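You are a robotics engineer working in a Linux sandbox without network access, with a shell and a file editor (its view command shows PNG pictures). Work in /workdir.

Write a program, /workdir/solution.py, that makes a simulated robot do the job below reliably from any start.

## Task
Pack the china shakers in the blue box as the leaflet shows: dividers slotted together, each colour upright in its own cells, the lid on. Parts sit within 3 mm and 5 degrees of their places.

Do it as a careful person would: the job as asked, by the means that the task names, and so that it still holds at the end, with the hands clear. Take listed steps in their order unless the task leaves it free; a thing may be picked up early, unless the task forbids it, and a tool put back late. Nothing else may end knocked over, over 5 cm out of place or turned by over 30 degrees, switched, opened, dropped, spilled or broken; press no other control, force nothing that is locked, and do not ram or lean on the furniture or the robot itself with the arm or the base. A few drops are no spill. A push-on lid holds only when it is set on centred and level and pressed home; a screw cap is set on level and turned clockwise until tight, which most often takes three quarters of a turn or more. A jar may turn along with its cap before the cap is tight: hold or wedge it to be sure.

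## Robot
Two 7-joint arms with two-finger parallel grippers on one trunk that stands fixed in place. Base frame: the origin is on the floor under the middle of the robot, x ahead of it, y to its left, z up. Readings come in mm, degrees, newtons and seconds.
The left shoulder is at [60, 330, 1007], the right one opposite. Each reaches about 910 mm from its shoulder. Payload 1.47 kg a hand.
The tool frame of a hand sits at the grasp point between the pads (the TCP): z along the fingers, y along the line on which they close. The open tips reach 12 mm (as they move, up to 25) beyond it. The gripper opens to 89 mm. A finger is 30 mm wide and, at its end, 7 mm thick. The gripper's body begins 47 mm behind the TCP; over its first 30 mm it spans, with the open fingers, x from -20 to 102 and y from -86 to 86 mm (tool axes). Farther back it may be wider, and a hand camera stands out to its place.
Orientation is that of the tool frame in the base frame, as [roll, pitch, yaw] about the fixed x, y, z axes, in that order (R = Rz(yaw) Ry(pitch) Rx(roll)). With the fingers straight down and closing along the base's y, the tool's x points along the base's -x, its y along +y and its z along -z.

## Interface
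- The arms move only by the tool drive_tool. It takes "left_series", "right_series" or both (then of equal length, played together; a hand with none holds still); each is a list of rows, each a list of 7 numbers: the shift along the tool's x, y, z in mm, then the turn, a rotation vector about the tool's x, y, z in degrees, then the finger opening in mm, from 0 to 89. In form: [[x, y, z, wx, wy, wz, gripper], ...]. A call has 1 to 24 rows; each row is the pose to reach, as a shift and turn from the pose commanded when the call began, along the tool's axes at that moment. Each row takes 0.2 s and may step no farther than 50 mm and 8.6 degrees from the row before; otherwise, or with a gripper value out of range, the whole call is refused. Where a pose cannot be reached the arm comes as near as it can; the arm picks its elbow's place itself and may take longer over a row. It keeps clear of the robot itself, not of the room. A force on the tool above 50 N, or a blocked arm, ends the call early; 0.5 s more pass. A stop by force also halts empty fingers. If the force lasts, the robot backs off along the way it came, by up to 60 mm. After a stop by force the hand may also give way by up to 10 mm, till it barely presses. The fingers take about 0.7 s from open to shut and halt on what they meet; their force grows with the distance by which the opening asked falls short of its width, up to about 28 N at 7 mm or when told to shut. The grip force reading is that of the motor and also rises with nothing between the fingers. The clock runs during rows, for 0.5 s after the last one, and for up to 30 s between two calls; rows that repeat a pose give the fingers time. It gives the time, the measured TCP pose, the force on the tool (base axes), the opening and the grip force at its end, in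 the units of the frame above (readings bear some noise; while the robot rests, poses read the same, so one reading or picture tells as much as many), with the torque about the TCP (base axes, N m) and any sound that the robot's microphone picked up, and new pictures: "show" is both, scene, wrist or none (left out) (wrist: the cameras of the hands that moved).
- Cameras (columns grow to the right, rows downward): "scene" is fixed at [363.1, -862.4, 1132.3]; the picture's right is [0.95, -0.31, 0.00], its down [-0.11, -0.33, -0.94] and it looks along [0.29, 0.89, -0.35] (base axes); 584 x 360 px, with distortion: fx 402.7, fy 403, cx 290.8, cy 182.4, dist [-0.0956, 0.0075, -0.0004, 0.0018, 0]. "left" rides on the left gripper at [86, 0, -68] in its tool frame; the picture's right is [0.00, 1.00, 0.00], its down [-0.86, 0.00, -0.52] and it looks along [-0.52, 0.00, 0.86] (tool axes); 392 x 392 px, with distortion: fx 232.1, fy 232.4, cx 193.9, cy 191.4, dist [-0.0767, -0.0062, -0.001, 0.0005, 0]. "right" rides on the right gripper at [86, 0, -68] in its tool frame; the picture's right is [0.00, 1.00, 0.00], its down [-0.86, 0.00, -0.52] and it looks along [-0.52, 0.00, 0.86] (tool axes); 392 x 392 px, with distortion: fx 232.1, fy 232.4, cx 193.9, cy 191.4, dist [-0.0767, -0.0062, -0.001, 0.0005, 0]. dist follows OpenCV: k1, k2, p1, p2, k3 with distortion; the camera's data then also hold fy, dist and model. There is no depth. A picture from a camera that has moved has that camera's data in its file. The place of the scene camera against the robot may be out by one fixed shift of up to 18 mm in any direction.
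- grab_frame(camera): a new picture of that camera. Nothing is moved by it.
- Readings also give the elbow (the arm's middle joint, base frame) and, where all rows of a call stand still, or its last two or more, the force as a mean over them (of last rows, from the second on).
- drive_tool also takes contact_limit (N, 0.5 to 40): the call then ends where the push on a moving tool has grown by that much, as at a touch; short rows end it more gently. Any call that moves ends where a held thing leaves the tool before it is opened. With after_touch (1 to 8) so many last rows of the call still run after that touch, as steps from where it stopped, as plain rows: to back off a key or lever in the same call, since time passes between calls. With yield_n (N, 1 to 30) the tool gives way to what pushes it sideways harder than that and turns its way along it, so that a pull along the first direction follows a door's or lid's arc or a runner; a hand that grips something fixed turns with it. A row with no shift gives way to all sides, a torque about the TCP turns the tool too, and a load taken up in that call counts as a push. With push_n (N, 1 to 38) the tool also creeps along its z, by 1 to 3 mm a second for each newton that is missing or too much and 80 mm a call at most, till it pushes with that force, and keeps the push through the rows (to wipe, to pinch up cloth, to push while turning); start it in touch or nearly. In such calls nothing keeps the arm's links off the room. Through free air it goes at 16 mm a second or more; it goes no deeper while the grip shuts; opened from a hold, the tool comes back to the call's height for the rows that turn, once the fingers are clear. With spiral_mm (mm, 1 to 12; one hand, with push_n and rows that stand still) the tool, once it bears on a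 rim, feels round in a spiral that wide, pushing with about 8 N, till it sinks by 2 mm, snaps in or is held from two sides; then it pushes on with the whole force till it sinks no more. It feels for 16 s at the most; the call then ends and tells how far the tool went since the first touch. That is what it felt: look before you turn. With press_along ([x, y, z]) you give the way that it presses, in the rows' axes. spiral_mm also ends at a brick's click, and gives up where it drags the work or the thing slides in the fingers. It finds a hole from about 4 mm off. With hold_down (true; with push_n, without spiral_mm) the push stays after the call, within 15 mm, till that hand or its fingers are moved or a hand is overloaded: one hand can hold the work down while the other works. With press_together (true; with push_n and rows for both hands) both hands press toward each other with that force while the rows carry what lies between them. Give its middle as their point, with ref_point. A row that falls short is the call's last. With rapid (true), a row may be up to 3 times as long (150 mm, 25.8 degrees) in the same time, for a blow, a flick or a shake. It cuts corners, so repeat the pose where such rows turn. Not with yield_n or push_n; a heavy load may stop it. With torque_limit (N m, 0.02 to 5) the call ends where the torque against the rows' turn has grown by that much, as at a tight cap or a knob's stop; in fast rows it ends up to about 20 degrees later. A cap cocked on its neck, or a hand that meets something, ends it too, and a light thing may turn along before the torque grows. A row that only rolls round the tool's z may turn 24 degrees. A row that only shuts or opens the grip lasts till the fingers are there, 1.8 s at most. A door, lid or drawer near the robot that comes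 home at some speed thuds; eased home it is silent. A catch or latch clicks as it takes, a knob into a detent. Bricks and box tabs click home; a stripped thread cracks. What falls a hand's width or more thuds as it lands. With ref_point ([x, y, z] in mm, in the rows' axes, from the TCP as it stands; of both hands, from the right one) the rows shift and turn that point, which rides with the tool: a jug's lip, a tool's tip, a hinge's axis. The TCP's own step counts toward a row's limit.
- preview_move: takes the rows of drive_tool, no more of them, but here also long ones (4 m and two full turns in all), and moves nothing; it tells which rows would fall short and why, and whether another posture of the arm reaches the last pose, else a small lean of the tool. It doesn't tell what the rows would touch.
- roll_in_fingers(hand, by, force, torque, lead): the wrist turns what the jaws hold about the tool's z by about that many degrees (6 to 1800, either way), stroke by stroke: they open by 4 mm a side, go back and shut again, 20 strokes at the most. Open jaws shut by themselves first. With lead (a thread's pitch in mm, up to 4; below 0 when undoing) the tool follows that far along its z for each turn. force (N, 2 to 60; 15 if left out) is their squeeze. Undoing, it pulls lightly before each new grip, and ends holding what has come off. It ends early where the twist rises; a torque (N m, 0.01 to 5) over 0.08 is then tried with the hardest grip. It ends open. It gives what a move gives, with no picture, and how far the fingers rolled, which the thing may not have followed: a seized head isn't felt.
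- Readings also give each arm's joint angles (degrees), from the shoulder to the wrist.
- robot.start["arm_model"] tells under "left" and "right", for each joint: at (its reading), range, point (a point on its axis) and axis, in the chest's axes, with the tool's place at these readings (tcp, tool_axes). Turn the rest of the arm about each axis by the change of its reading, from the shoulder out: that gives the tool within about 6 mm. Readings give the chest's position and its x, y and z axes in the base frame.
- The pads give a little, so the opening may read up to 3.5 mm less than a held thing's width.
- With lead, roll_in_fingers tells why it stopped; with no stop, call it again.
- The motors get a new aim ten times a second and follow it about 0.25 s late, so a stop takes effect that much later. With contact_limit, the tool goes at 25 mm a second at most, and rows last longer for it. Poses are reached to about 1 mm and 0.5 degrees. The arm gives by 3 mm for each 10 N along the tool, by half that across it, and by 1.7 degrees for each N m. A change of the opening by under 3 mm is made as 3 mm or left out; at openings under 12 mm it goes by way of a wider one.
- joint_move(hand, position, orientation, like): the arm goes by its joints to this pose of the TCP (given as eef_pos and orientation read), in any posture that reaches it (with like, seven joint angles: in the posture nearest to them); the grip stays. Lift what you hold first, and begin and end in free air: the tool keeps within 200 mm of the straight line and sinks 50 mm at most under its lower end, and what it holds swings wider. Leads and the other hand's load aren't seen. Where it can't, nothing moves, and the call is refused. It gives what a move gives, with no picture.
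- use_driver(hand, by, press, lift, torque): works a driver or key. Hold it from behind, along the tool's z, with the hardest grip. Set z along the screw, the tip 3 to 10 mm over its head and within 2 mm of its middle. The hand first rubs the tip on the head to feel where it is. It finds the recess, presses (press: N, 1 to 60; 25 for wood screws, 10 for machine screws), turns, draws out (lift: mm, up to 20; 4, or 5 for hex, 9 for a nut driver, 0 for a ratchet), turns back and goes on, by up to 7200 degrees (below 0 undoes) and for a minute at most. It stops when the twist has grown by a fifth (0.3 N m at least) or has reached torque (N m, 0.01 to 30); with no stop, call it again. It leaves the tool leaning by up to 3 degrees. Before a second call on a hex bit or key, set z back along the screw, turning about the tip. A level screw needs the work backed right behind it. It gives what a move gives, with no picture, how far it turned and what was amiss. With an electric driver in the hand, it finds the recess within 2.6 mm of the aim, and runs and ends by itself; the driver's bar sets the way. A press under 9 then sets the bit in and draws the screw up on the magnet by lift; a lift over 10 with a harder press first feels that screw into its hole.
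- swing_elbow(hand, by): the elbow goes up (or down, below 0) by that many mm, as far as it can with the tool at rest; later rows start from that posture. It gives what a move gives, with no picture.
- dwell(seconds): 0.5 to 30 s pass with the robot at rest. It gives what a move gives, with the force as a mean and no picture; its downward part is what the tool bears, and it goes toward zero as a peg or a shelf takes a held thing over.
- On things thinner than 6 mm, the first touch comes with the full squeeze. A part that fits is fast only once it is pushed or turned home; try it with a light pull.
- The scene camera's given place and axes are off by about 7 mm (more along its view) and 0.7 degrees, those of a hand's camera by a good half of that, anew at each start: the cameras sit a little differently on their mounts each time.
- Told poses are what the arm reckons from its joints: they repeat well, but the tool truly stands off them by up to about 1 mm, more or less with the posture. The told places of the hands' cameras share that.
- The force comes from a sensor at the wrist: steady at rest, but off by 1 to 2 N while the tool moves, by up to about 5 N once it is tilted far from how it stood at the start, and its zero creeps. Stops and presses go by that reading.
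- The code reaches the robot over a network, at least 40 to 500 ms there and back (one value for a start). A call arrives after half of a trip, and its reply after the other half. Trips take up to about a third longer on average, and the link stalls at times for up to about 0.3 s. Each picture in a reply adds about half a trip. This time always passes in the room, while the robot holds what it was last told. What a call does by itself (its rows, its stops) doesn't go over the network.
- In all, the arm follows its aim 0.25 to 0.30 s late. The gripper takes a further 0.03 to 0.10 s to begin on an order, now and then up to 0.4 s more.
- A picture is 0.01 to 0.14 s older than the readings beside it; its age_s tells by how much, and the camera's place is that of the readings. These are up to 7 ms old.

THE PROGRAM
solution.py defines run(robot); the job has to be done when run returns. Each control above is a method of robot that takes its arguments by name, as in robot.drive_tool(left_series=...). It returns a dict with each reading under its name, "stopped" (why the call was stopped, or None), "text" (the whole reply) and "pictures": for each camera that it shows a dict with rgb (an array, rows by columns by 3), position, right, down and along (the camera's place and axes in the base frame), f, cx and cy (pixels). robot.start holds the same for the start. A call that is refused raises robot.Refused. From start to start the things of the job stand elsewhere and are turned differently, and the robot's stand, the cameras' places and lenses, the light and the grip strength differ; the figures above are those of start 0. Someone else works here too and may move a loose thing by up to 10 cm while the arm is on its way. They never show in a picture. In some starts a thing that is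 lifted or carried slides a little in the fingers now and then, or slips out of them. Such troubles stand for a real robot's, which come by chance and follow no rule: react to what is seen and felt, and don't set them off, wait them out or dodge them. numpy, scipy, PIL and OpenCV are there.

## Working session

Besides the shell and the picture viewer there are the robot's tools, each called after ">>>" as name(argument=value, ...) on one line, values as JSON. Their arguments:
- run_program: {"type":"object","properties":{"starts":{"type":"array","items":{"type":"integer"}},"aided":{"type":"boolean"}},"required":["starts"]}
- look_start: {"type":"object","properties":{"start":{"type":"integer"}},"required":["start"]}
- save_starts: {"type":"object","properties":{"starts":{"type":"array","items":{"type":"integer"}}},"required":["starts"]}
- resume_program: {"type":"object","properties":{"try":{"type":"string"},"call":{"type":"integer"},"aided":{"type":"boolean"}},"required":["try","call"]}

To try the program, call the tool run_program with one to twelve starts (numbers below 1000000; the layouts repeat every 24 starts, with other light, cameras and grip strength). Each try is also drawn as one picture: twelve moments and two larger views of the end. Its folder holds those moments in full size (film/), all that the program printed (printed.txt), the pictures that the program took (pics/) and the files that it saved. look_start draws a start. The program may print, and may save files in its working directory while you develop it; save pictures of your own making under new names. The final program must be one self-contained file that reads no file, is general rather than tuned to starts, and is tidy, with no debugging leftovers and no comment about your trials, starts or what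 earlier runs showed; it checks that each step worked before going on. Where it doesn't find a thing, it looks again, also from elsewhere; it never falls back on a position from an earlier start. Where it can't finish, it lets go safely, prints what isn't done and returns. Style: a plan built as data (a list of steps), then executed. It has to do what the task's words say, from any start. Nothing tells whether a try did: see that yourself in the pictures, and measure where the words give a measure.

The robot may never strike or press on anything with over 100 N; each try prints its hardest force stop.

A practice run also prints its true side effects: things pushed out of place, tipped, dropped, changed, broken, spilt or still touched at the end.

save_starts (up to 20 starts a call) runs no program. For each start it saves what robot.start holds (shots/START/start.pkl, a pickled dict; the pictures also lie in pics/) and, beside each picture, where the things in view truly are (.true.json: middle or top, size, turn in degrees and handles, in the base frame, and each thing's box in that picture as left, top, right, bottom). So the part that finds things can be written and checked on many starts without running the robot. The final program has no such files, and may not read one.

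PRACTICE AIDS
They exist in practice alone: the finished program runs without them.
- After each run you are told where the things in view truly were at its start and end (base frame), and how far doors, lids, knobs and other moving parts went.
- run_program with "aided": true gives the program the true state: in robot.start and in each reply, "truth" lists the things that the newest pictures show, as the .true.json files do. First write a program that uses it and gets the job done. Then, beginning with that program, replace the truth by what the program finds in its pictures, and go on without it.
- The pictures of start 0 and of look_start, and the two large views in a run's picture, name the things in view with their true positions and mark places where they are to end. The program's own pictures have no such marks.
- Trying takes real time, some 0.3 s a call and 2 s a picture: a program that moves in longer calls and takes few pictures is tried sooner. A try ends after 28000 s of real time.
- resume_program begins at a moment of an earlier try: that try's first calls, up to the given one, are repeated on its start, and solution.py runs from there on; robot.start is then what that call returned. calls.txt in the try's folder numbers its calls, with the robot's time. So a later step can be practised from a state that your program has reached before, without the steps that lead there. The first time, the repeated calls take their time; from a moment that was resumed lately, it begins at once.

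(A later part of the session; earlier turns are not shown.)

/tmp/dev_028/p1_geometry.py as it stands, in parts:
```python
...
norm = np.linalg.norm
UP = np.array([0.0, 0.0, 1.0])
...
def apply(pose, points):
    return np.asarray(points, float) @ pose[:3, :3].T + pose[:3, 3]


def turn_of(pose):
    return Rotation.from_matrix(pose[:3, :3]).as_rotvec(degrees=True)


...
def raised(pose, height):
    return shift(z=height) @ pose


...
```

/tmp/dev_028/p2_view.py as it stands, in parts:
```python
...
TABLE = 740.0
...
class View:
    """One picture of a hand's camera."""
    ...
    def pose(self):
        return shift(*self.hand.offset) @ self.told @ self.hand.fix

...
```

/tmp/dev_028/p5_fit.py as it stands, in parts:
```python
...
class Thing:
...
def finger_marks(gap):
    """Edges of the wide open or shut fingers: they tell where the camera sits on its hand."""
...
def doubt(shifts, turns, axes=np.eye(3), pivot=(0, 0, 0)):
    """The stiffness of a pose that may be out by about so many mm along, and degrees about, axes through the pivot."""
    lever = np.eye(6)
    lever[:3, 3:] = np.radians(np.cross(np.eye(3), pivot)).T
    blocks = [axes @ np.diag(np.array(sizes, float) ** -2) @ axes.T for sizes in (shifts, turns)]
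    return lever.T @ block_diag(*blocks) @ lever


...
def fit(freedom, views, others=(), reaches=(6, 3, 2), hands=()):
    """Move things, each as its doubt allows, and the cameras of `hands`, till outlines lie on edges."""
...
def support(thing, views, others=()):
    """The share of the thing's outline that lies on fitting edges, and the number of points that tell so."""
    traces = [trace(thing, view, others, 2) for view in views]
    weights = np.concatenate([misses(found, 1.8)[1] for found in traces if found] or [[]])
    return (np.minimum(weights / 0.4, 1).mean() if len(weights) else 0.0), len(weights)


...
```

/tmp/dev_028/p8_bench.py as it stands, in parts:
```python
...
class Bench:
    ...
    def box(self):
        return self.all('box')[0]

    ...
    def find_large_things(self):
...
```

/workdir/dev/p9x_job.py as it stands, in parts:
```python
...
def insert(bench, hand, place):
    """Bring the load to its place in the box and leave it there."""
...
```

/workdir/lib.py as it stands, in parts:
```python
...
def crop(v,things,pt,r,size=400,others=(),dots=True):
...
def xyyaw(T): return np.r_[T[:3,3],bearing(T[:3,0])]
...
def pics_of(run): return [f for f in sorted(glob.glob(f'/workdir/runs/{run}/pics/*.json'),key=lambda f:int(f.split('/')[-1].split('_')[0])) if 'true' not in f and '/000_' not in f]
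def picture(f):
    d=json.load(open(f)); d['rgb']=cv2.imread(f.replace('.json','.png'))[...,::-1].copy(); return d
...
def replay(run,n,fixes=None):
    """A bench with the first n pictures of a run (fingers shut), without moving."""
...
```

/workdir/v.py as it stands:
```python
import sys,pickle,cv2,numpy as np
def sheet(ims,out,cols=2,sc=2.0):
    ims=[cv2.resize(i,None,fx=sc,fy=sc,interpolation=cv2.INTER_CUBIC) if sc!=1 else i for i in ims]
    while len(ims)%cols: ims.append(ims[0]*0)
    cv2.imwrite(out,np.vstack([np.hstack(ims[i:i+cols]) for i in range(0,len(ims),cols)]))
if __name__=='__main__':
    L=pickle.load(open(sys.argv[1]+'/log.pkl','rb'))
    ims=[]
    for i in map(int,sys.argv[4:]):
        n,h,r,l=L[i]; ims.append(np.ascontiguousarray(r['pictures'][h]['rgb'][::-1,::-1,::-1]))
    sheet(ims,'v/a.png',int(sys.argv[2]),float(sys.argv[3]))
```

>>> run_program(starts=[16,113,114,115,118,119,120,123,126,134,140,141])

```text
start 16: the simulator could not run this start; take another

start 113: the program ran to its end; ended at 1882 s after 808 calls; force stops 0; side effects: none; picture: runs/028_start113/film.png
truly, at the start (base frame, mm): blue shaker box middle [610.0, 67.0, 763.0], turned -86.0 degrees; long divider middle [752.0, -235.0, 768.0], turned -92.0 degrees; long divider middle [785.0, -236.0, 768.0], turned -92.0 degrees; short divider middle [559.0, 359.0, 768.0], turned -81.0 degrees; short divider middle [588.0, 364.0, 768.0], turned -81.0 degrees; short divider middle [618.0, 368.0, 768.0], turned -81.0 degrees; red china shaker middle [627.0, -329.0, 779.0], turned -92.0 degrees; red china shaker middle [571.0, -129.0, 779.0], turned -92.0 degrees; yellow china shaker middle [694.0, -266.0, 779.0], turned -92.0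 degrees; yellow china shaker middle [632.0, -197.0, 779.0], turned -92.0 degrees; blue china shaker middle [566.0, -261.0, 779.0], turned -92.0 degrees; blue china shaker middle [699.0, -134.0, 779.0], turned -92.0 degrees; green china shaker middle [645.0, -61.0, 769.0], turned -34.0 degrees; green china shaker middle [691.0, -331.0, 779.0], turned -92.0 degrees; white china shaker middle [568.0, -195.0, 779.0], turned -92.0 degrees; white china shaker middle [630.0, -263.0, 779.0], turned -92.0 degrees
truly, at the end (base frame, mm): blue shaker box middle [611.0, 69.0, 763.0], turned -86.0 degrees; long divider middle [636.0, 71.0, 764.0], turned -86.0 degrees; long divider middle [586.0, 67.0, 764.0], turned -86.0 degrees; short divider middle [607.0, 118.0, 764.0], turned 4.0 degrees; short divider middle [611.0, 69.0, 764.0], turned 4.0 degrees; short divider middle [615.0, 19.0, 764.0], turned 4.0 degrees; red china shaker middle [655.0, 145.0, 775.0], turned -73.0 degrees; red china shaker middle [658.0, 97.0, 775.0], turned -87.0 degrees; yellow china shaker middle [661.0, 48.0, 775.0], turned -103.0 degrees; yellow china shaker middle [665.0, -3.0, 775.0], turned -58.0 degrees; blue china shaker middle [609.0, 92.0, 775.0], turned -42.0 degrees; blue china shaker middle [606.0, 142.0, 775.0], turned -88.0 degrees; green china shaker middle [617.0, -4.0, 775.0], turned -56.0 degrees; green china shaker middle [613.0, 43.0, 775.0], turned -88.0 degrees; white china shaker middle [561.0, 89.0, 775.0], turned -57.0 degrees; white china shaker middle [557.0, 139.0, 775.0], turned -43.0 degrees
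Setback: the left hand did not arrive (stopped in row 9 (left hand): the held thing left the tool; the commanded pose is now the measured one).
Setback: the left hand did not arrive (stopped in row 8 (left hand): the held thing left the tool; the commanded pose is now the measured one).
Setback: the right hand has no free way.
Setback: the long divider has slipped from the fingers.
The box is packed and closed.

start 114: the program ran to its end; ended at 1215 s after 603 calls; force stops 0; side effects: none; picture: runs/028_start114/film.png
truly, at the start (base frame, mm): blue shaker box middle [709.0, 77.0, 763.0], turned 91.0 degrees; long divider middle [765.0, -220.0, 768.0], turned -90.0 degrees; long divider middle [798.0, -220.0, 768.0], turned -90.0 degrees; short divider middle [553.0, 341.0, 768.0], turned -82.0 degrees; short divider middle [583.0, 345.0, 768.0], turned -82.0 degrees; short divider middle [612.0, 349.0, 768.0], turned -82.0 degrees; red china shaker middle [684.0, -324.0, 779.0], turned 96.0 degrees; red china shaker middle [566.0, -87.0, 779.0], turned -70.0 degrees; yellow china shaker middle [634.0, -183.0, 779.0], turned 96.0 degrees; yellow china shaker middle [695.0, -200.0, 779.0], turned 172.0 degrees; blue china shaker middle [580.0, -253.0, 779.0], turned -90.0 degrees; blue china shaker middle [743.0, -86.0, 779.0], turned 89.0 degrees; green china shaker middle [561.0, -328.0, 779.0], turned 119.0 degrees; green china shaker middle [869.0, -243.0, 771.0], turned -85.0 degrees; white china shaker middle [563.0, -174.0, 779.0], turned 31.0 degrees; white china shaker middle [644.0, -253.0, 779.0], turned -90.0 degrees
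truly, at the end (base frame, mm): blue shaker box middle [649.0, 45.0, 763.0], turned 91.0 degrees; long divider middle [674.0, 46.0, 764.0], turned -89.0 degrees; long divider middle [624.0, 45.0, 764.0], turned -89.0 degrees; short divider middle [648.0, 95.0, 764.0], turned 1.0 degrees; short divider middle [649.0, 45.0, 764.0], turned 1.0 degrees; short divider middle [650.0, -4.0, 764.0], turned 1.0 degrees; red china shaker middle [697.0, 71.0, 775.0], turned 139.0 degrees; red china shaker middle [696.0, 119.0, 775.0], turned -25.0 degrees; yellow china shaker middle [699.0, -28.0, 775.0], turned 158.0 degrees; yellow china shaker middle [698.0, 21.0, 775.0], turned -172.0 degrees; blue china shaker middle [648.0, 70.0, 775.0], turned -119.0 degrees; blue china shaker middle [648.0, 119.0, 775.0], turned 90.0 degrees; green china shaker middle [650.0, -28.0, 775.0], turned 120.0 degrees; green china shaker middle [650.0, 20.0, 775.0], turned -23.0 degrees; white china shaker middle [600.0, 69.0, 775.0], turned 63.0 degrees; white china shaker middle [600.0, 118.0, 775.0], turned -89.0 degrees
Setback: the red is not where it should be.
The box is packed and closed.

start 115: the program ran to its end; ended at 1198 s after 607 calls; force stops 0; side effects: none; picture: runs/028_start115/film.png
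truly, at the start (base frame, mm): blue shaker box middle [667.0, 93.0, 763.0], turned -90.0 degrees; long divider middle [765.0, -220.0, 768.0], turned -90.0 degrees; long divider middle [798.0, -220.0, 768.0], turned -90.0 degrees; short divider middle [569.0, 393.0, 768.0], turned -88.0 degrees; short divider middle [599.0, 394.0, 768.0], turned -88.0 degrees; short divider middle [629.0, 395.0, 768.0], turned -88.0 degrees; red china shaker middle [644.0, -319.0, 779.0], turned -90.0 degrees; red china shaker middle [580.0, -121.0, 779.0], turned -90.0 degrees; yellow china shaker middle [862.0, -278.0, 771.0], turned 167.0 degrees; yellow china shaker middle [644.0, -187.0, 779.0], turned -90.0 degrees; blue china shaker middle [533.0, -282.0, 775.0], turned -140.0 degrees; blue china shaker middle [760.0, -66.0, 775.0], turned -150.0 degrees; green china shaker middle [644.0, -121.0, 779.0], turned -90.0 degrees; green china shaker middle [708.0, -319.0, 779.0], turned -90.0 degrees; white china shaker middle [580.0, -187.0, 779.0], turned -90.0 degrees; white china shaker middle [701.0, -258.0, 779.0], turned 76.0 degrees
truly, at the end (base frame, mm): blue shaker box middle [637.0, 60.0, 763.0], turned -90.0 degrees; long divider middle [662.0, 60.0, 764.0], turned -90.0 degrees; long divider middle [612.0, 60.0, 764.0], turned -90.0 degrees; short divider middle [637.0, 109.0, 764.0], turned -180.0 degrees; short divider middle [637.0, 60.0, 764.0], turned -180.0 degrees; short divider middle [637.0, 11.0, 764.0], turned -180.0 degrees; red china shaker middle [685.0, 133.0, 775.0], turned -60.0 degrees; red china shaker middle [685.0, 84.0, 775.0], turned -60.0 degrees; yellow china shaker middle [686.0, -14.0, 775.0], turned -117.0 degrees; yellow china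 shaker middle [686.0, 34.0, 775.0], turned -74.0 degrees; blue china shaker middle [638.0, 84.0, 775.0], turned -126.0 degrees; blue china shaker middle [637.0, 134.0, 775.0], turned 121.0 degrees; green china shaker middle [638.0, -13.0, 775.0], turned -105.0 degrees; green china shaker middle [638.0, 35.0, 775.0], turned -75.0 degrees; white china shaker middle [588.0, 85.0, 775.0], turned -14.0 degrees; white china shaker middle [587.0, 132.0, 775.0], turned 91.0 degrees
The box is packed and closed.

start 118: the program ran to its end; ended at 1418 s after 647 calls; force stops 0; side effects: none; picture: runs/028_start118/film.png
truly, at the start (base frame, mm): blue shaker box middle [646.0, 136.0, 763.0], turned 16.0 degrees; long divider middle [765.0, -220.0, 768.0], turned -90.0 degrees; long divider middle [798.0, -220.0, 768.0], turned -90.0 degrees; short divider middle [566.0, 405.0, 768.0], turned -90.0 degrees; short divider middle [596.0, 405.0, 768.0], turned -90.0 degrees; short divider middle [626.0, 405.0, 768.0], turned -90.0 degrees; red china shaker middle [847.0, -302.0, 771.0], turned 105.0 degrees; red china shaker middle [534.0, -344.0, 775.0], turned 113.0 degrees; yellow china shaker middle [870.0, -241.0, 771.0], turned -8.0 degrees; yellow china shaker middle [694.0, -181.0, 779.0], turned 143.0 degrees; blue china shaker middle [580.0, -253.0, 779.0], turned -90.0 degrees; blue china shaker middle [703.0, -66.0, 775.0], turned -76.0 degrees; green china shaker middle [644.0, -121.0, 779.0], turned -90.0 degrees; green china shaker middle [708.0, -319.0, 779.0], turned -90.0 degrees; white china shaker middle [580.0, -187.0, 779.0], turned -90.0 degrees; white china shaker middle [720.0, -248.0, 779.0], turned 105.0 degrees
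truly, at the end (base frame, mm): blue shaker box middle [615.0, 88.0, 763.0], turned 15.0 degrees; long divider middle [623.0, 64.0, 764.0], turned -165.0 degrees; long divider middle [610.0, 112.0, 764.0], turned -165.0 degrees; short divider middle [663.0, 101.0, 764.0], turned 105.0 degrees; short divider middle [616.0, 88.0, 764.0], turned 105.0 degrees; short divider middle [569.0, 74.0, 764.0], turned 105.0 degrees; red china shaker middle [699.0, 60.0, 775.0], turned 105.0 degrees; red china shaker middle [651.0, 47.0, 775.0], turned 99.0 degrees; yellow china shaker middle [557.0, 22.0, 775.0], turned -8.0 degrees; yellow china shaker middle [604.0, 33.0, 775.0], turned 173.0 degrees; blue china shaker middle [638.0, 93.0, 775.0], turned -89.0 degrees; blue china shaker middle [687.0, 106.0, 775.0], turned -31.0 degrees; green china shaker middle [544.0, 68.0, 775.0], turned -90.0 degrees; green china shaker middle [592.0, 81.0, 775.0], turned -138.0 degrees; white china shaker middle [626.0, 142.0, 775.0], turned -90.0 degrees; white china shaker middle [675.0, 154.0, 775.0], turned 134.0 degrees
Setback: the green is not where it should be.
The box is packed and closed.

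start 119: the program ran to its end; ended at 1490 s after 655 calls; force stops 0; side effects: none; picture: runs/028_start119/film.png
truly, at the start (base frame, mm): blue shaker box middle [636.0, 102.0, 763.0], turned -50.0 degrees; long divider middle [757.0, -226.0, 768.0], turned -94.0 degrees; long divider middle [790.0, -228.0, 768.0], turned -94.0 degrees; short divider middle [550.0, 410.0, 768.0], turned -94.0 degrees; short divider middle [580.0, 408.0, 768.0], turned -94.0 degrees; short divider middle [610.0, 406.0, 768.0], turned -94.0 degrees; red china shaker middle [629.0, -259.0, 779.0], turned -110.0 degrees; red china shaker middle [574.0, -81.0, 779.0], turned -17.0 degrees; yellow china shaker middle [698.0, -254.0, 779.0], turned -94.0 degrees; yellow china shaker middle [649.0, -192.0, 779.0], turned -118.0 degrees; blue china shaker middle [543.0, -245.0, 779.0], turned -138.0 degrees; blue china shaker middle [790.0, -76.0, 775.0], turned -174.0 degrees; green china shaker middle [711.0, -116.0, 779.0], turned -17.0 degrees; green china shaker middle [693.0, -320.0, 779.0], turned -94.0 degrees; white china shaker middle [580.0, -150.0, 779.0], turned -92.0 degrees; white china shaker middle [857.0, -272.0, 771.0], turned -101.0 degrees
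truly, at the end (base frame, mm): blue shaker box middle [607.0, 69.0, 763.0], turned -61.0 degrees; long divider middle [629.0, 80.0, 764.0], turned 119.0 degrees; long divider middle [585.0, 56.0, 764.0], turned 119.0 degrees; short divider middle [583.0, 111.0, 764.0], turned -151.0 degrees; short divider middle [606.0, 68.0, 764.0], turned -151.0 degrees; short divider middle [630.0, 24.0, 764.0], turned -152.0 degrees; red china shaker middle [638.0, 113.0, 775.0], turned -67.0 degrees; red china shaker middle [614.0, 157.0, 775.0], turned -34.0 degrees; yellow china shaker middle [662.0, 70.0, 775.0], turned -36.0 degrees; yellow china shaker middle [684.0, 29.0, 775.0], turned -165.0 degrees; blue china shaker middle [571.0, 133.0, 775.0], turned -125.0 degrees; blue china shaker middle [595.0, 90.0, 775.0], turned -157.0 degrees; green china shaker middle [642.0, 4.0, 775.0], turned -3.0 degrees; green china shaker middle [618.0, 47.0, 775.0], turned -66.0 degrees; white china shaker middle [553.0, 67.0, 775.0], turned -35.0 degrees; white china shaker middle [529.0, 110.0, 775.0], turned -42.0 degrees
Setback: the black is not where it should be.
The box is packed and closed.

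start 120: the program ran to its end; ended at 1269 s after 616 calls; force stops 0; side effects: none; picture: runs/028_start120/film.png
truly, at the start (base frame, mm): blue shaker box middle [685.0, 63.0, 763.0], turned 86.0 degrees; long divider middle [770.0, -221.0, 768.0], turned -91.0 degrees; long divider middle [803.0, -222.0, 768.0], turned -91.0 degrees; short divider middle [554.0, 385.0, 768.0], turned -82.0 degrees; short divider middle [584.0, 389.0, 768.0], turned -82.0 degrees; short divider middle [614.0, 393.0, 768.0], turned -82.0 degrees; red china shaker middle [647.0, -318.0, 779.0], turned -91.0 degrees; red china shaker middle [499.0, -78.0, 759.0], turned 84.0 degrees; yellow china shaker middle [712.0, -253.0, 779.0], turned -91.0 degrees; yellow china shaker middle [868.0, -199.0, 771.0], turned -88.0 degrees; blue china shaker middle [584.0, -250.0, 779.0], turned -91.0 degrees; blue china shaker middle [715.0, -121.0, 779.0], turned -91.0 degrees; green china shaker middle [652.0, -150.0, 779.0], turned 161.0 degrees; green china shaker middle [726.0, -344.0, 779.0], turned -169.0 degrees; white china shaker middle [574.0, -180.0, 779.0], turned 158.0 degrees; white china shaker middle [648.0, -252.0, 779.0], turned -91.0 degrees
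truly, at the end (base frame, mm): blue shaker box middle [658.0, 47.0, 763.0], turned 86.0 degrees; long divider middle [684.0, 45.0, 764.0], turned -94.0 degrees; long divider middle [634.0, 49.0, 764.0], turned -94.0 degrees; short divider middle [662.0, 96.0, 764.0], turned -4.0 degrees; short divider middle [659.0, 47.0, 764.0], turned -4.0 degrees; short divider middle [656.0, -2.0, 764.0], turned -4.0 degrees; red china shaker middle [709.0, 67.0, 775.0], turned -19.0 degrees; red china shaker middle [712.0, 116.0, 775.0], turned 58.0 degrees; yellow china shaker middle [705.0, 18.0, 775.0], turned -79.0 degrees; yellow china shaker middle [703.0, -31.0, 775.0], turned -31.0 degrees; blue china shaker middle [660.0, 71.0, 775.0], turned -65.0 degrees; blue china shaker middle [664.0, 120.0, 775.0], turned -80.0 degrees; green china shaker middle [654.0, -26.0, 775.0], turned -128.0 degrees; green china shaker middle [656.0, 23.0, 775.0], turned -127.0 degrees; white china shaker middle [612.0, 74.0, 775.0], turned -131.0 degrees; white china shaker middle [615.0, 123.0, 775.0], turned -94.0 degrees
The box is packed and closed.

start 123: the program ran to its end; ended at 1247 s after 604 calls; force stops 0; side effects: none; picture: runs/028_start123/film.png
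truly, at the start (base frame, mm): blue shaker box middle [647.0, 79.0, 763.0], turned 92.0 degrees; long divider middle [743.0, -229.0, 768.0], turned -94.0 degrees; long divider middle [776.0, -231.0, 768.0], turned -94.0 degrees; short divider middle [560.0, 390.0, 768.0], turned -90.0 degrees; short divider middle [590.0, 390.0, 768.0], turned -90.0 degrees; short divider middle [620.0, 390.0, 768.0], turned -90.0 degrees; red china shaker middle [875.0, -305.0, 771.0], turned 172.0 degrees; red china shaker middle [546.0, -109.0, 779.0], turned 109.0 degrees; yellow china shaker middle [684.0, -258.0, 779.0], turned -94.0 degrees; yellow china shaker middle [625.0, -187.0, 779.0], turned -94.0 degrees; blue china shaker middle [538.0, -237.0, 779.0], turned -104.0 degrees; blue china shaker middle [717.0, -73.0, 775.0], turned -65.0 degrees; green china shaker middle [612.0, -98.0, 779.0], turned -9.0 degrees; green china shaker middle [679.0, -323.0, 779.0], turned -94.0 degrees; white china shaker middle [561.0, -182.0, 779.0], turned -94.0 degrees; white china shaker middle [596.0, -295.0, 779.0], turned -133.0 degrees
truly, at the end (base frame, mm): blue shaker box middle [651.0, 79.0, 763.0], turned 92.0 degrees; long divider middle [676.0, 80.0, 764.0], turned -88.0 degrees; long divider middle [626.0, 78.0, 764.0], turned -88.0 degrees; short divider middle [649.0, 128.0, 764.0], turned -178.0 degrees; short divider middle [651.0, 79.0, 764.0], turned -178.0 degrees; short divider middle [653.0, 30.0, 764.0], turned -178.0 degrees; red china shaker middle [697.0, 154.0, 775.0], turned -156.0 degrees; red china shaker middle [698.0, 105.0, 775.0], turned 156.0 degrees; yellow china shaker middle [701.0, 56.0, 775.0], turned -77.0 degrees; yellow china shaker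 middle [703.0, 6.0, 775.0], turned -32.0 degrees; blue china shaker middle [651.0, 104.0, 775.0], turned -117.0 degrees; blue china shaker middle [648.0, 152.0, 775.0], turned -76.0 degrees; green china shaker middle [654.0, 6.0, 775.0], turned 53.0 degrees; green china shaker middle [651.0, 55.0, 775.0], turned -78.0 degrees; white china shaker middle [601.0, 101.0, 775.0], turned -17.0 degrees; white china shaker middle [600.0, 151.0, 775.0], turned -115.0 degrees
The box is packed and closed.

start 126: the program ran to its end; ended at 4830 s after 2183 calls; force stops 0; side effects: none; picture: runs/028_start126/film.png
truly, at the start (base frame, mm): blue shaker box middle [711.0, 89.0, 763.0], turned 81.0 degrees; long divider middle [765.0, -220.0, 768.0], turned -90.0 degrees; long divider middle [798.0, -220.0, 768.0], turned -90.0 degrees; short divider middle [567.0, 378.0, 768.0], turned -89.0 degrees; short divider middle [597.0, 378.0, 768.0], turned -89.0 degrees; short divider middle [627.0, 378.0, 768.0], turned -89.0 degrees; red china shaker middle [644.0, -319.0, 779.0], turned -90.0 degrees; red china shaker middle [580.0, -121.0, 779.0], turned -90.0 degrees; yellow china shaker middle [869.0, -259.0, 771.0], turned -111.0 degrees; yellow china shaker middle [638.0, -222.0, 779.0], turned 52.0 degrees; blue china shaker middle [534.0, -260.0, 775.0], turned 7.0 degrees; blue china shaker middle [708.0, -121.0, 779.0], turned -90.0 degrees; green china shaker middle [644.0, -121.0, 779.0], turned -90.0 degrees; green china shaker middle [708.0, -319.0, 779.0], turned -90.0 degrees; white china shaker middle [580.0, -187.0, 779.0], turned -90.0 degrees; white china shaker middle [728.0, -261.0, 779.0], turned -96.0 degrees
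truly, at the end (base frame, mm): blue shaker box middle [647.0, 34.0, 763.0], turned 82.0 degrees; long divider middle [672.0, 31.0, 764.0], turned -98.0 degrees; long divider middle [623.0, 36.0, 764.0], turned -98.0 degrees; short divider middle [654.0, 83.0, 764.0], turned 175.0 degrees; short divider middle [647.0, 34.0, 764.0], turned 174.0 degrees; short divider middle [641.0, -15.0, 764.0], turned 174.0 degrees; red china shaker middle [706.0, 100.0, 775.0], turned -53.0 degrees; red china shaker middle [699.0, 51.0, 775.0], turned -54.0 degrees; yellow china shaker middle [686.0, -46.0, 775.0], turned -45.0 degrees; yellow china shaker middle [692.0, 2.0, 775.0], turned 108.0 degrees; blue china shaker middle [650.0, 57.0, 775.0], turned 81.0 degrees; blue china shaker middle [658.0, 107.0, 775.0], turned -38.0 degrees; green china shaker middle [639.0, -39.0, 775.0], turned -22.0 degrees; green china shaker middle [645.0, 8.0, 775.0], turned -9.0 degrees; white china shaker middle [602.0, 65.0, 775.0], turned -64.0 degrees; white china shaker middle [608.0, 110.0, 775.0], turned 103.0 degrees
Setback: the right hand did not arrive (stopped in row 9 (right hand): the held thing left the tool; the commanded pose is now the measured one).
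Setback: the short divider does not go into its place.
Setback: the short divider is not where it should be.
Setback: the short divider is not where it should be.
Setback: the short divider is not where it should be.
Setback: the short divider is not where it should be.
Setback: the short divider is not where it should be.
Setback: the short divider is not where it should be.
Setback: the short divider is not where it should be.
Setback: the right hand did not arrive (stopped in row 8 (right hand): the held thing left the tool; the commanded pose is now the measured one).
Setback: the left hand did not arrive (stopped in row 6 (left hand): the held thing left the tool; the commanded pose is now the measured one).
Not done: white, lid

start 134: the program ran to its end; ended at 1383 s after 653 calls; force stops 0; side effects: none; picture: runs/028_start134/film.png
truly, at the start (base frame, mm): blue shaker box middle [597.0, 114.0, 763.0], turned 105.0 degrees; long divider middle [765.0, -220.0, 768.0], turned -90.0 degrees; long divider middle [798.0, -220.0, 768.0], turned -90.0 degrees; short divider middle [547.0, 386.0, 768.0], turned -90.0 degrees; short divider middle [577.0, 387.0, 768.0], turned -90.0 degrees; short divider middle [607.0, 387.0, 768.0], turned -90.0 degrees; red china shaker middle [848.0, -162.0, 771.0], turned 62.0 degrees; red china shaker middle [562.0, -104.0, 779.0], turned -180.0 degrees; yellow china shaker middle [708.0, -253.0, 779.0], turned -90.0 degrees; yellow china shaker middle [652.0, -210.0, 779.0], turned -10.0 degrees; blue china shaker middle [580.0, -253.0, 779.0], turned -90.0 degrees; blue china shaker middle [730.0, -39.0, 755.0], turned -1.0 degrees; green china shaker middle [639.0, -17.0, 756.0], turned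 -9.0 degrees; green china shaker middle [851.0, -240.0, 771.0], turned 1.0 degrees; white china shaker middle [580.0, -187.0, 779.0], turned -90.0 degrees; white china shaker middle [719.0, -330.0, 779.0], turned -56.0 degrees
truly, at the end (base frame, mm): blue shaker box middle [601.0, 115.0, 763.0], turned 105.0 degrees; long divider middle [625.0, 122.0, 764.0], turned -75.0 degrees; long divider middle [577.0, 109.0, 764.0], turned -75.0 degrees; short divider middle [588.0, 163.0, 764.0], turned -165.0 degrees; short divider middle [601.0, 115.0, 764.0], turned -165.0 degrees; short divider middle [614.0, 68.0, 764.0], turned -165.0 degrees; red china shaker middle [628.0, 199.0, 775.0], turned 76.0 degrees; red china shaker middle [641.0, 150.0, 775.0], turned -179.0 degrees; yellow china shaker middle [654.0, 103.0, 775.0], turned -60.0 degrees; yellow china shaker middle [667.0, 55.0, 775.0], turned 35.0 degrees; blue china shaker middle [595.0, 139.0, 775.0], turned -89.0 degrees; blue china shaker middle [582.0, 186.0, 775.0], turned 175.0 degrees; green china shaker middle [608.0, 93.0, 775.0], turned -36.0 degrees; green china shaker middle [619.0, 44.0, 775.0], turned 107.0 degrees; white china shaker middle [548.0, 125.0, 775.0], turned 0.0 degrees; white china shaker middle [535.0, 172.0, 775.0], turned -26.0 degrees
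The box is packed and closed.

start 140: the program ran to its end; ended at 1891 s after 778 calls; force stops 0; side effects: none; picture: runs/028_start140/film.png
truly, at the start (base frame, mm): blue shaker box middle [674.0, 95.0, 763.0], turned 108.0 degrees; long divider middle [765.0, -220.0, 768.0], turned -90.0 degrees; long divider middle [798.0, -220.0, 768.0], turned -90.0 degrees; short divider middle [560.0, 390.0, 768.0], turned -90.0 degrees; short divider middle [590.0, 390.0, 768.0], turned -90.0 degrees; short divider middle [620.0, 390.0, 768.0], turned -90.0 degrees; red china shaker middle [644.0, -319.0, 779.0], turned -90.0 degrees; red china shaker middle [509.0, -43.0, 759.0], turned -136.0 degrees; yellow china shaker middle [708.0, -253.0, 779.0], turned -90.0 degrees; yellow china shaker middle [644.0, -187.0, 779.0], turned -90.0 degrees; blue china shaker middle [557.0, -254.0, 779.0], turned 13.0 degrees; blue china shaker middle [790.0, -406.0, 755.0], turned 5.0 degrees; green china shaker middle [691.0, -38.0, 765.0], turned 76.0 degrees; green china shaker middle [708.0, -319.0, 779.0], turned -90.0 degrees; white china shaker middle [580.0, -187.0, 779.0], turned -90.0 degrees; white china shaker middle [644.0, -253.0, 779.0], turned -90.0 degrees
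truly, at the end (base frame, mm): blue shaker box middle [628.0, 64.0, 763.0], turned 109.0 degrees; long divider middle [652.0, 73.0, 764.0], turned -71.0 degrees; long divider middle [604.0, 57.0, 764.0], turned 109.0 degrees; short divider middle [612.0, 111.0, 764.0], turned -161.0 degrees; short divider middle [628.0, 64.0, 764.0], turned -161.0 degrees; short divider middle [644.0, 18.0, 764.0], turned -161.0 degrees; red china shaker middle [667.0, 101.0, 775.0], turned -26.0 degrees; red china shaker middle [650.0, 150.0, 775.0], turned -150.0 degrees; yellow china shaker middle [682.0, 56.0, 775.0], turned -56.0 degrees; yellow china shaker middle [698.0, 10.0, 775.0], turned -43.0 degrees; blue china shaker middle [605.0, 133.0, 775.0], turned 47.0 degrees; blue china shaker middle [620.0, 87.0, 775.0], turned 140.0 degrees; green china shaker middle [651.0, -7.0, 775.0], turned -19.0 degrees; green china shaker middle [637.0, 40.0, 775.0], turned -55.0 degrees; white china shaker middle [574.0, 71.0, 775.0], turned -41.0 degrees; white china shaker middle [557.0, 117.0, 775.0], turned -72.0 degrees
Setback: the right hand did not arrive (stopped in row 9 (right hand): the held thing left the tool; the commanded pose is now the measured one).
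Setback: the right hand did not arrive (stopped in row 8 (right hand): the held thing left the tool; the commanded pose is now the measured one).
The box is packed and closed.

start 141: the program ran to its end; ended at 1373 s after 653 calls; force stops 0; side effects: none; picture: runs/028_start141/film.png
truly, at the start (base frame, mm): blue shaker box middle [671.0, 68.0, 763.0], turned -143.0 degrees; long divider middle [765.0, -220.0, 768.0], turned -90.0 degrees; long divider middle [798.0, -220.0, 768.0], turned -90.0 degrees; short divider middle [560.0, 390.0, 768.0], turned -90.0 degrees; short divider middle [590.0, 390.0, 768.0], turned -90.0 degrees; short divider middle [620.0, 390.0, 768.0], turned -90.0 degrees; red china shaker middle [644.0, -319.0, 779.0], turned -90.0 degrees; red china shaker middle [580.0, -121.0, 779.0], turned -90.0 degrees; yellow china shaker middle [862.0, -166.0, 771.0], turned 109.0 degrees; yellow china shaker middle [706.0, -182.0, 779.0], turned -42.0 degrees; blue china shaker middle [580.0, -253.0, 779.0], turned -90.0 degrees; blue china shaker middle [708.0, -121.0, 779.0], turned -90.0 degrees; green china shaker middle [644.0, -121.0, 779.0], turned -90.0 degrees; green china shaker middle [708.0, -319.0, 779.0], turned -90.0 degrees; white china shaker middle [554.0, -176.0, 779.0], turned 167.0 degrees; white china shaker middle [644.0, -253.0, 779.0], turned -90.0 degrees
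truly, at the end (base frame, mm): blue shaker box middle [643.0, 50.0, 763.0], turned -144.0 degrees; long divider middle [658.0, 30.0, 764.0], turned -144.0 degrees; long divider middle [629.0, 71.0, 764.0], turned -144.0 degrees; short divider middle [683.0, 79.0, 764.0], turned 126.0 degrees; short divider middle [643.0, 51.0, 764.0], turned 125.0 degrees; short divider middle [603.0, 21.0, 764.0], turned 125.0 degrees; red china shaker middle [731.0, 52.0, 775.0], turned -69.0 degrees; red china shaker middle [691.0, 25.0, 775.0], turned -84.0 degrees; yellow china shaker middle [611.0, -33.0, 775.0], turned 141.0 degrees; yellow china shaker middle [651.0, -5.0, 775.0], turned -6.0 degrees; blue china shaker middle [663.0, 65.0, 775.0], turned -69.0 degrees; blue china shaker middle [702.0, 93.0, 775.0], turned -54.0 degrees; green china shaker middle [584.0, 6.0, 775.0], turned -68.0 degrees; green china shaker middle [624.0, 36.0, 775.0], turned -54.0 degrees; white china shaker middle [674.0, 132.0, 775.0], turned -173.0 degrees; white china shaker middle [635.0, 104.0, 775.0], turned -69.0 degrees
Setback: the yellow is not where it should be.
The box is packed and closed.
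```

```bash
cd /workdir; cat > chk.py <<'EOF'
import sys,numpy as np
np.set_printoptions(precision=1,suppress=True,linewidth=200)
want=[(0,24.5),(0,-24.5)],[(-49,0),(0,0),(49,0)],*[[(x,y),(x+49,y)] for y in (49,0,-49) for x in (-73.5,24.5)][:5]
for line in sys.stdin:
    s,*v=line.split(); v=np.array(v,float); c,yaw,P=v[:2],v[2],v[3:].reshape(-1,2); best=None
    for a in [yaw+h+d for h in (0,180) for d in (-.4,-.2,0,.2,.4)]:
        R=np.array([[np.cos(np.radians(a)),-np.sin(np.radians(a))],[np.sin(np.radians(a)),np.cos(np.radians(a))]])
        L=(P-c)@R; e=[]; k=0
        for w in want:
            e+=[min(np.hypot(*(L[k+i]-np.array(w)).T)) for i in range(len(w))]; k+=len(w)
        e=np.array(e)
        if best is None or (e**2).sum()<(best**2).sum(): best=e
    print(s,'worst %.1f'%best.max(),best)
EOF
python3 chk.py <<'EOF'
113 611 69 -86 636 71 586 67 607 118 611 69 615 19 655 145 658 97 661 48 665 -3 609 92 606 142 617 -4 613 43 561 89 557 139
114 649 45 91 674 46 624 45 648 95 649 45 650 -4 697 71 696 119 699 -28 698 21 648 70 648 119 650 -28 650 20 600 69 600 118
115 637 60 -90 662 60 612 60 637 109 637 60 637 11 685 133 685 84 686 -14 686 34 638 84 637 134 638 -13 638 35 588 85 587 132
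118 615 88 15 623 64 610 112 663 101 616 88 569 74 699 60 651 47 557 22 604 33 638 93 687 106 544 68 592 81 626 142 675 154
119 607 69 -61 629 80 585 56 583 111 606 68 630 24 638 113 614 157 662 70 684 29 571 133 595 90 642 4 618 47 553 67 529 110
120 658 47 86 684 45 634 49 662 96 659 47 656 -2 709 67 712 116 705 18 703 -31 660 71 664 120 654 -26 656 23 612 74 615 123
123 651 79 92 676 80 626 78 649 128 651 79 653 30 697 154 698 105 701 56 703 6 651 104 648 152 654 6 651 55 601 101 600 151
126 647 34 82 672 31 623 36 654 83 647 34 641 -15 706 100 699 51 686 -46 692 2 650 57 658 107 639 -39 645 8 602 65 608 110
134 601 115 105 625 122 577 109 588 163 601 115 614 68 628 199 641 150 654 103 667 55 595 139 582 186 608 93 619 44 548 125 535 172
140 628 64 109 652 73 604 57 612 111 628 64 644 18 667 101 650 150 682 56 698 10 605 133 620 87 651 -7 637 40 574 71 557 117
141 643 50 -144 658 30 629 71 683 79 643 51 603 21 731 52 691 25 611 -33 651 -5 663 65 702 93 584 6 624 36 674 132 635 104
EOF
```

```text
113 worst 2.1 [0.6 0.6 0.6 0.  1.3 0.8 0.2 0.6 2.1 1.5 0.3 0.9 1.6 1.2 0.1]
114 worst 1.1 [0.8 0.6 1.1 0.  0.3 1.  1.  0.2 0.4 0.8 0.5 0.5 0.8 0.4 1. ]
115 worst 1.7 [0.5 0.5 0.2 0.  0.2 1.  1.1 0.7 1.7 1.2 0.6 0.9 1.  0.7 1.5]
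118 worst 1.9 [1.7 1.4 0.7 1.  1.9 0.4 0.3 0.5 1.3 1.5 1.4 1.  0.9 0.3 1.7]
119 worst 2.0 [0.9 1.4 1.2 1.4 2.  1.  0.8 1.  1.6 1.  0.6 0.5 0.9 0.8 0.2]
120 worst 1.9 [1.6 0.5 0.4 1.  1.6 0.9 0.8 1.  1.9 0.5 0.7 1.4 0.5 1.5 1. ]
123 worst 1.3 [0.5 0.5 0.3 0.  0.3 0.4 1.1 0.3 1.3 1.  0.6 0.6 1.  0.8 0.6]
126 worst 3.3 [0.8 1.3 0.7 0.  0.6 0.8 0.8 0.7 1.3 1.3 1.3 1.7 2.1 0.4 3.3]
134 worst 1.8 [0.7 0.5 0.7 0.  0.5 1.3 1.7 1.2 1.7 0.5 0.  1.8 1.  1.2 1.4]
140 worst 2.0 [1.4 1.2 0.6 0.  0.4 2.  0.9 0.7 0.2 0.9 0.2 1.6 1.4 0.5 1.2]
141 worst 1.4 [0.7 1.1 0.5 1.  0.5 1.  0.7 0.8 1.1 0.7 0.8 1.4 1.  0.7 0.6]
```

View /workdir/runs/028_start126/film.png

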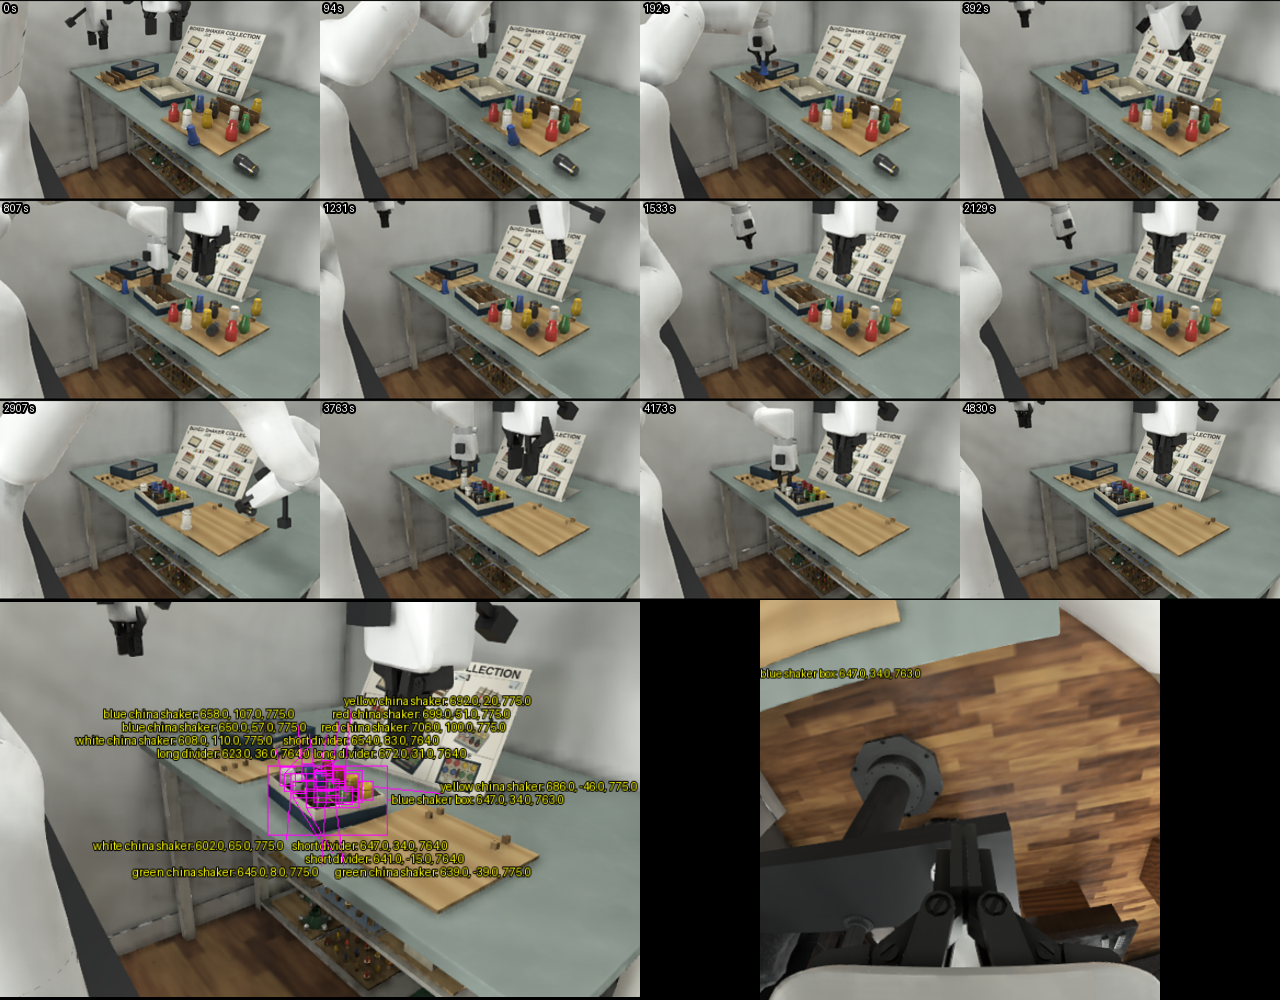

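```bash
cd /workdir; export OMP_NUM_THREADS=1; sed -n 140,148p lib.py; ls runs/028_start126/pics | grep png | head -40 | tr '\n' ' '; cat > /tmp/t2.py <<'EOF'
import os,sys,re; sys.path.insert(0,'/workdir')
import lib
from lib import *
run='028_start126'
P=pics_of(run); print(len(P))
ims=[]
for k,f in enumerate(P[:30]):
    p=picture(f); a=np.ascontiguousarray(p['rgb'][...,::-1]); cv2.putText(a,f'{k} '+f.split('/')[-1],(3,14),0,.5,(0,255,255)); ims.append(cv2.resize(a,None,fx=.62,fy=.62,interpolation=cv2.INTER_AREA))
sheet(ims,'v/a.png',6,1)
EOF
python3 /tmp/t2.py
```

```text
    return P.im
import json
def pics_of(run): return [f for f in sorted(glob.glob(f'/workdir/runs/{run}/pics/*.json'),key=lambda f:int(f.split('/')[-1].split('_')[0])) if 'true' not in f and '/000_' not in f]
def picture(f):
    d=json.load(open(f)); d['rgb']=cv2.imread(f.replace('.json','.png'))[...,::-1].copy(); return d
class FH(Hand):
    def __init__(s,side,pic,fix,offset,gap,shade):
        s.side,s.lens,s.fix,s.offset,s.gap,s.balance=side,Lens(pic),fix,offset,gap,Balance(GRID[0,:0]); s.balance.votes=[np.array(shade)]
_S={}
000_left.png 000_right.png 000_scene.png 008_left.png 011_left.png 013_left.png 017_right.png 019_right.png 024_left.png 026_left.png 029_left.png 031_left.png 034_left.png 038_right.png 042_right.png 045_right.png 047_right.png 050_right.png 054_left.png 058_left.png 061_left.png 069_right.png 071_right.png 074_right.png 076_right.png 078_right.png 081_right.png 084_right.png 089_right.png 095_right.png 097_right.png 1000_right.png 1003_right.png 1006_right.png 1009_right.png 100_right.png 1015_right.png 1017_right.png 1019_right.png 1021_right.png 794
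```

View /workdir/v/a.png

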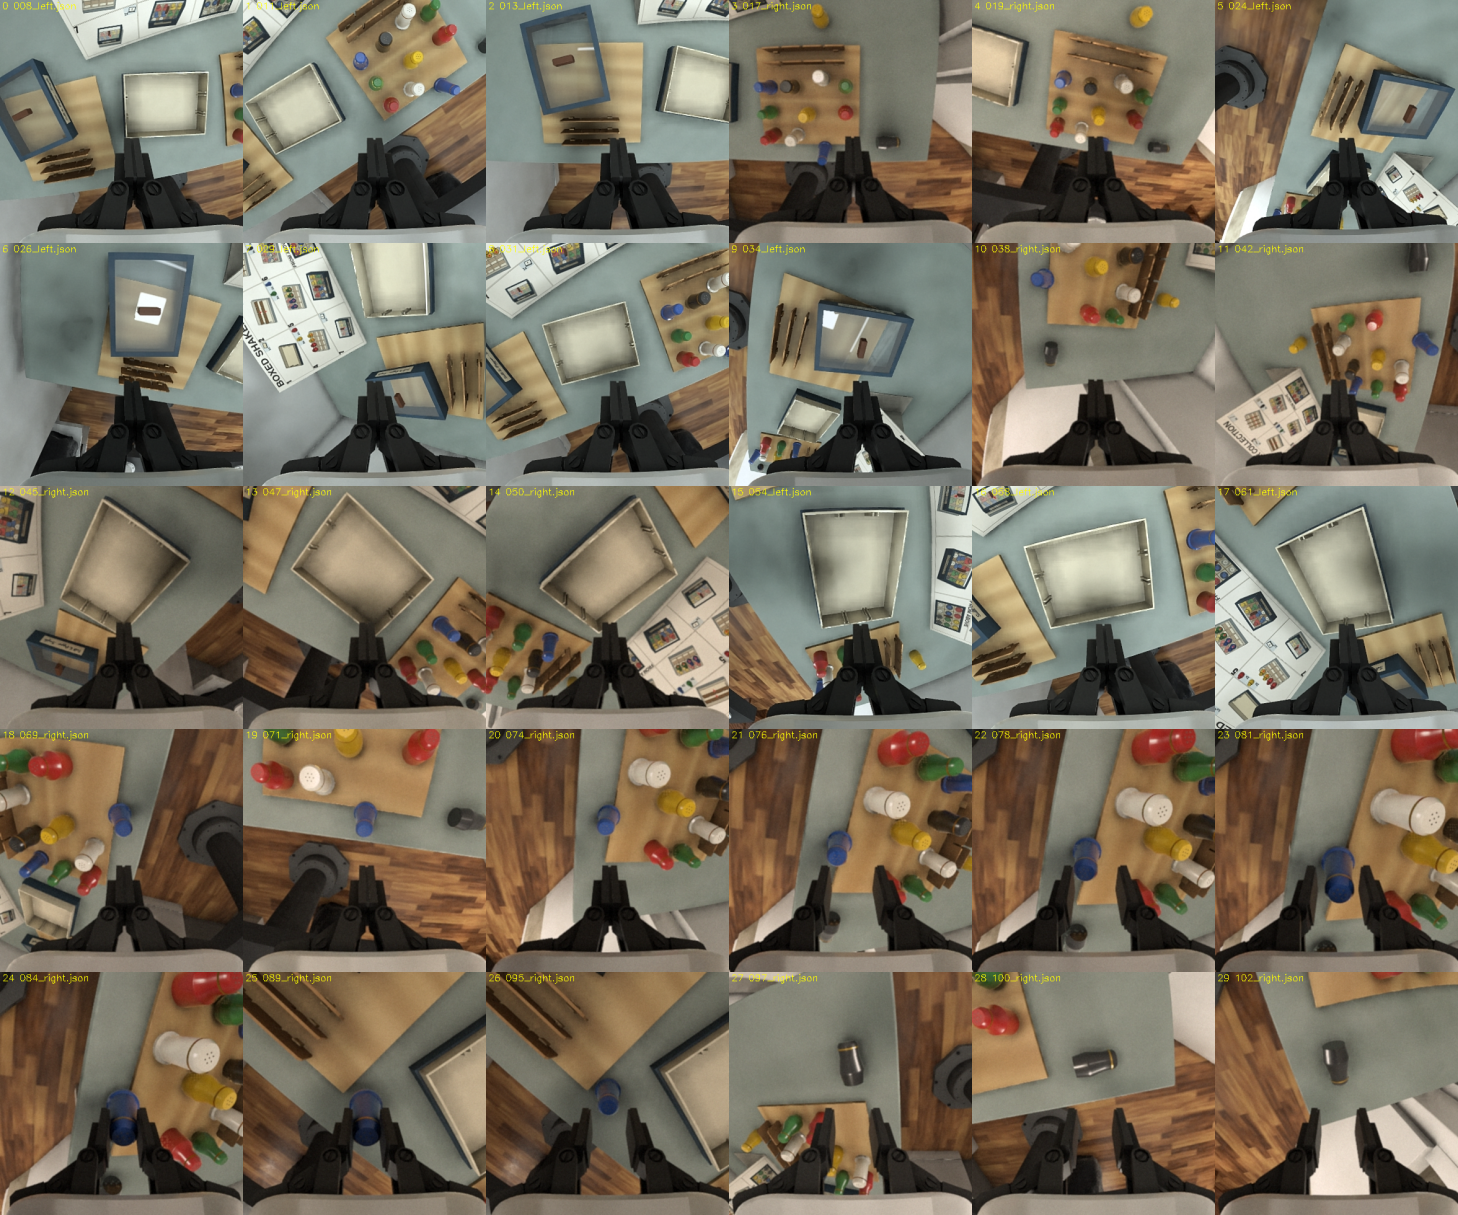

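```bash
cd /workdir; export OMP_NUM_THREADS=1; grep -n "def restock" -A25 lib.py; cat > /tmp/t3.py <<'EOF'
import os,sys,re; sys.path.insert(0,'/workdir')
import lib
from lib import *
run='028_start126'
b=replay(run,12); b.find_large_things(); print(xyyaw(b.box.pose))
close=[]
for f in pics_of(run)[12:18]:
    h=b.hands['right' in f.split('/')[-1]]; close.append(View(h,picture(f)))
b.views+=close
views=[v for v in b.views if v.gap>88 or norm(v.eye-b.box.middle)<450 or v in close]
b.box.pose=raised(b.box.pose,TABLE-b.box.pose[2,3])
fit({b.box: doubt((20, 20, 0.01), (0.1, 0.1, 10))}, views, (), (12, 8, 5, 3, 2), b.hands)
print(xyyaw(b.box.pose),[(v.hand.side[0],round(support(b.box,[v])[0],2)) for v in views])
for h in b.hands: print(h.side,h.offset,h.fix[:3,3],turn_of(h.fix))
pickle.dump([(h.offset,h.fix) for h in b.hands],open('/tmp/c126.pkl','wb'))
ims=[crop(v,[b.box],b.box.middle+23*UP,130,520) for v in close[3:]]
for v in (b.views[0],close[3],close[0]):
    f=Thing('fingers',v.tool,finger_marks(v.gap)); ims.append(crop(v,[f],apply(v.tool,(10,0,8)),22 if v.gap<5 else 60,520,None))
sheet(ims,'v/a.png',3,1)
EOF
python3 /tmp/t3.py
```

```text
184:def restock(run,k,lo,hi):
185-    """Bench with the pictures lo..hi (1-based, as in snaps) and the calibration of snap k."""
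186-    b=replay(run,0); b.views=[]; b.table.renew()
187-    S=pickle.load(open(f'/workdir/runs/{run}/snaps.pkl','rb'))
188-    for h in b.hands:
189-        s=next((s for s in S if s['side']==h.side),None)
190-        if s: h.fix,h.offset=s['fix'],s['offset']
191-    for f in pics_of(run)[lo-1:hi]:
192-        h=b.hands['right' in f.split('/')[-1]]; h.gap=0.0
193-        b.views.append(View(h,picture(f))); b.table.add(b.views[-1])
194-    b.workers=b.hands
195-    return b
[706.93  81.02 739.3   80.52]
[711.98  88.46 740.    80.92] [('l', np.float64(0.76)), ('r', np.float64(0.84)), ('l', np.float64(0.86)), ('l', np.float64(0.82)), ('l', np.float64(0.89)), ('r', np.float64(0.98)), ('l', np.float64(0.96)), ('l', np.float64(0.86)), ('r', np.float64(0.96)), ('r', np.float64(1.0)), ('r', np.float64(0.93)), ('l', np.float64(0.59)), ('l', np.float64(0.74)), ('l', np.float64(0.74))]
left [ 0.5  -0.48  1.44] [-0.02 -0.2  -4.31] [ 0.27 -1.34 -0.61]
right [-0.53  0.44  4.24] [-2.83 -2.4  -2.45] [-0.11  0.22  0.14]
```

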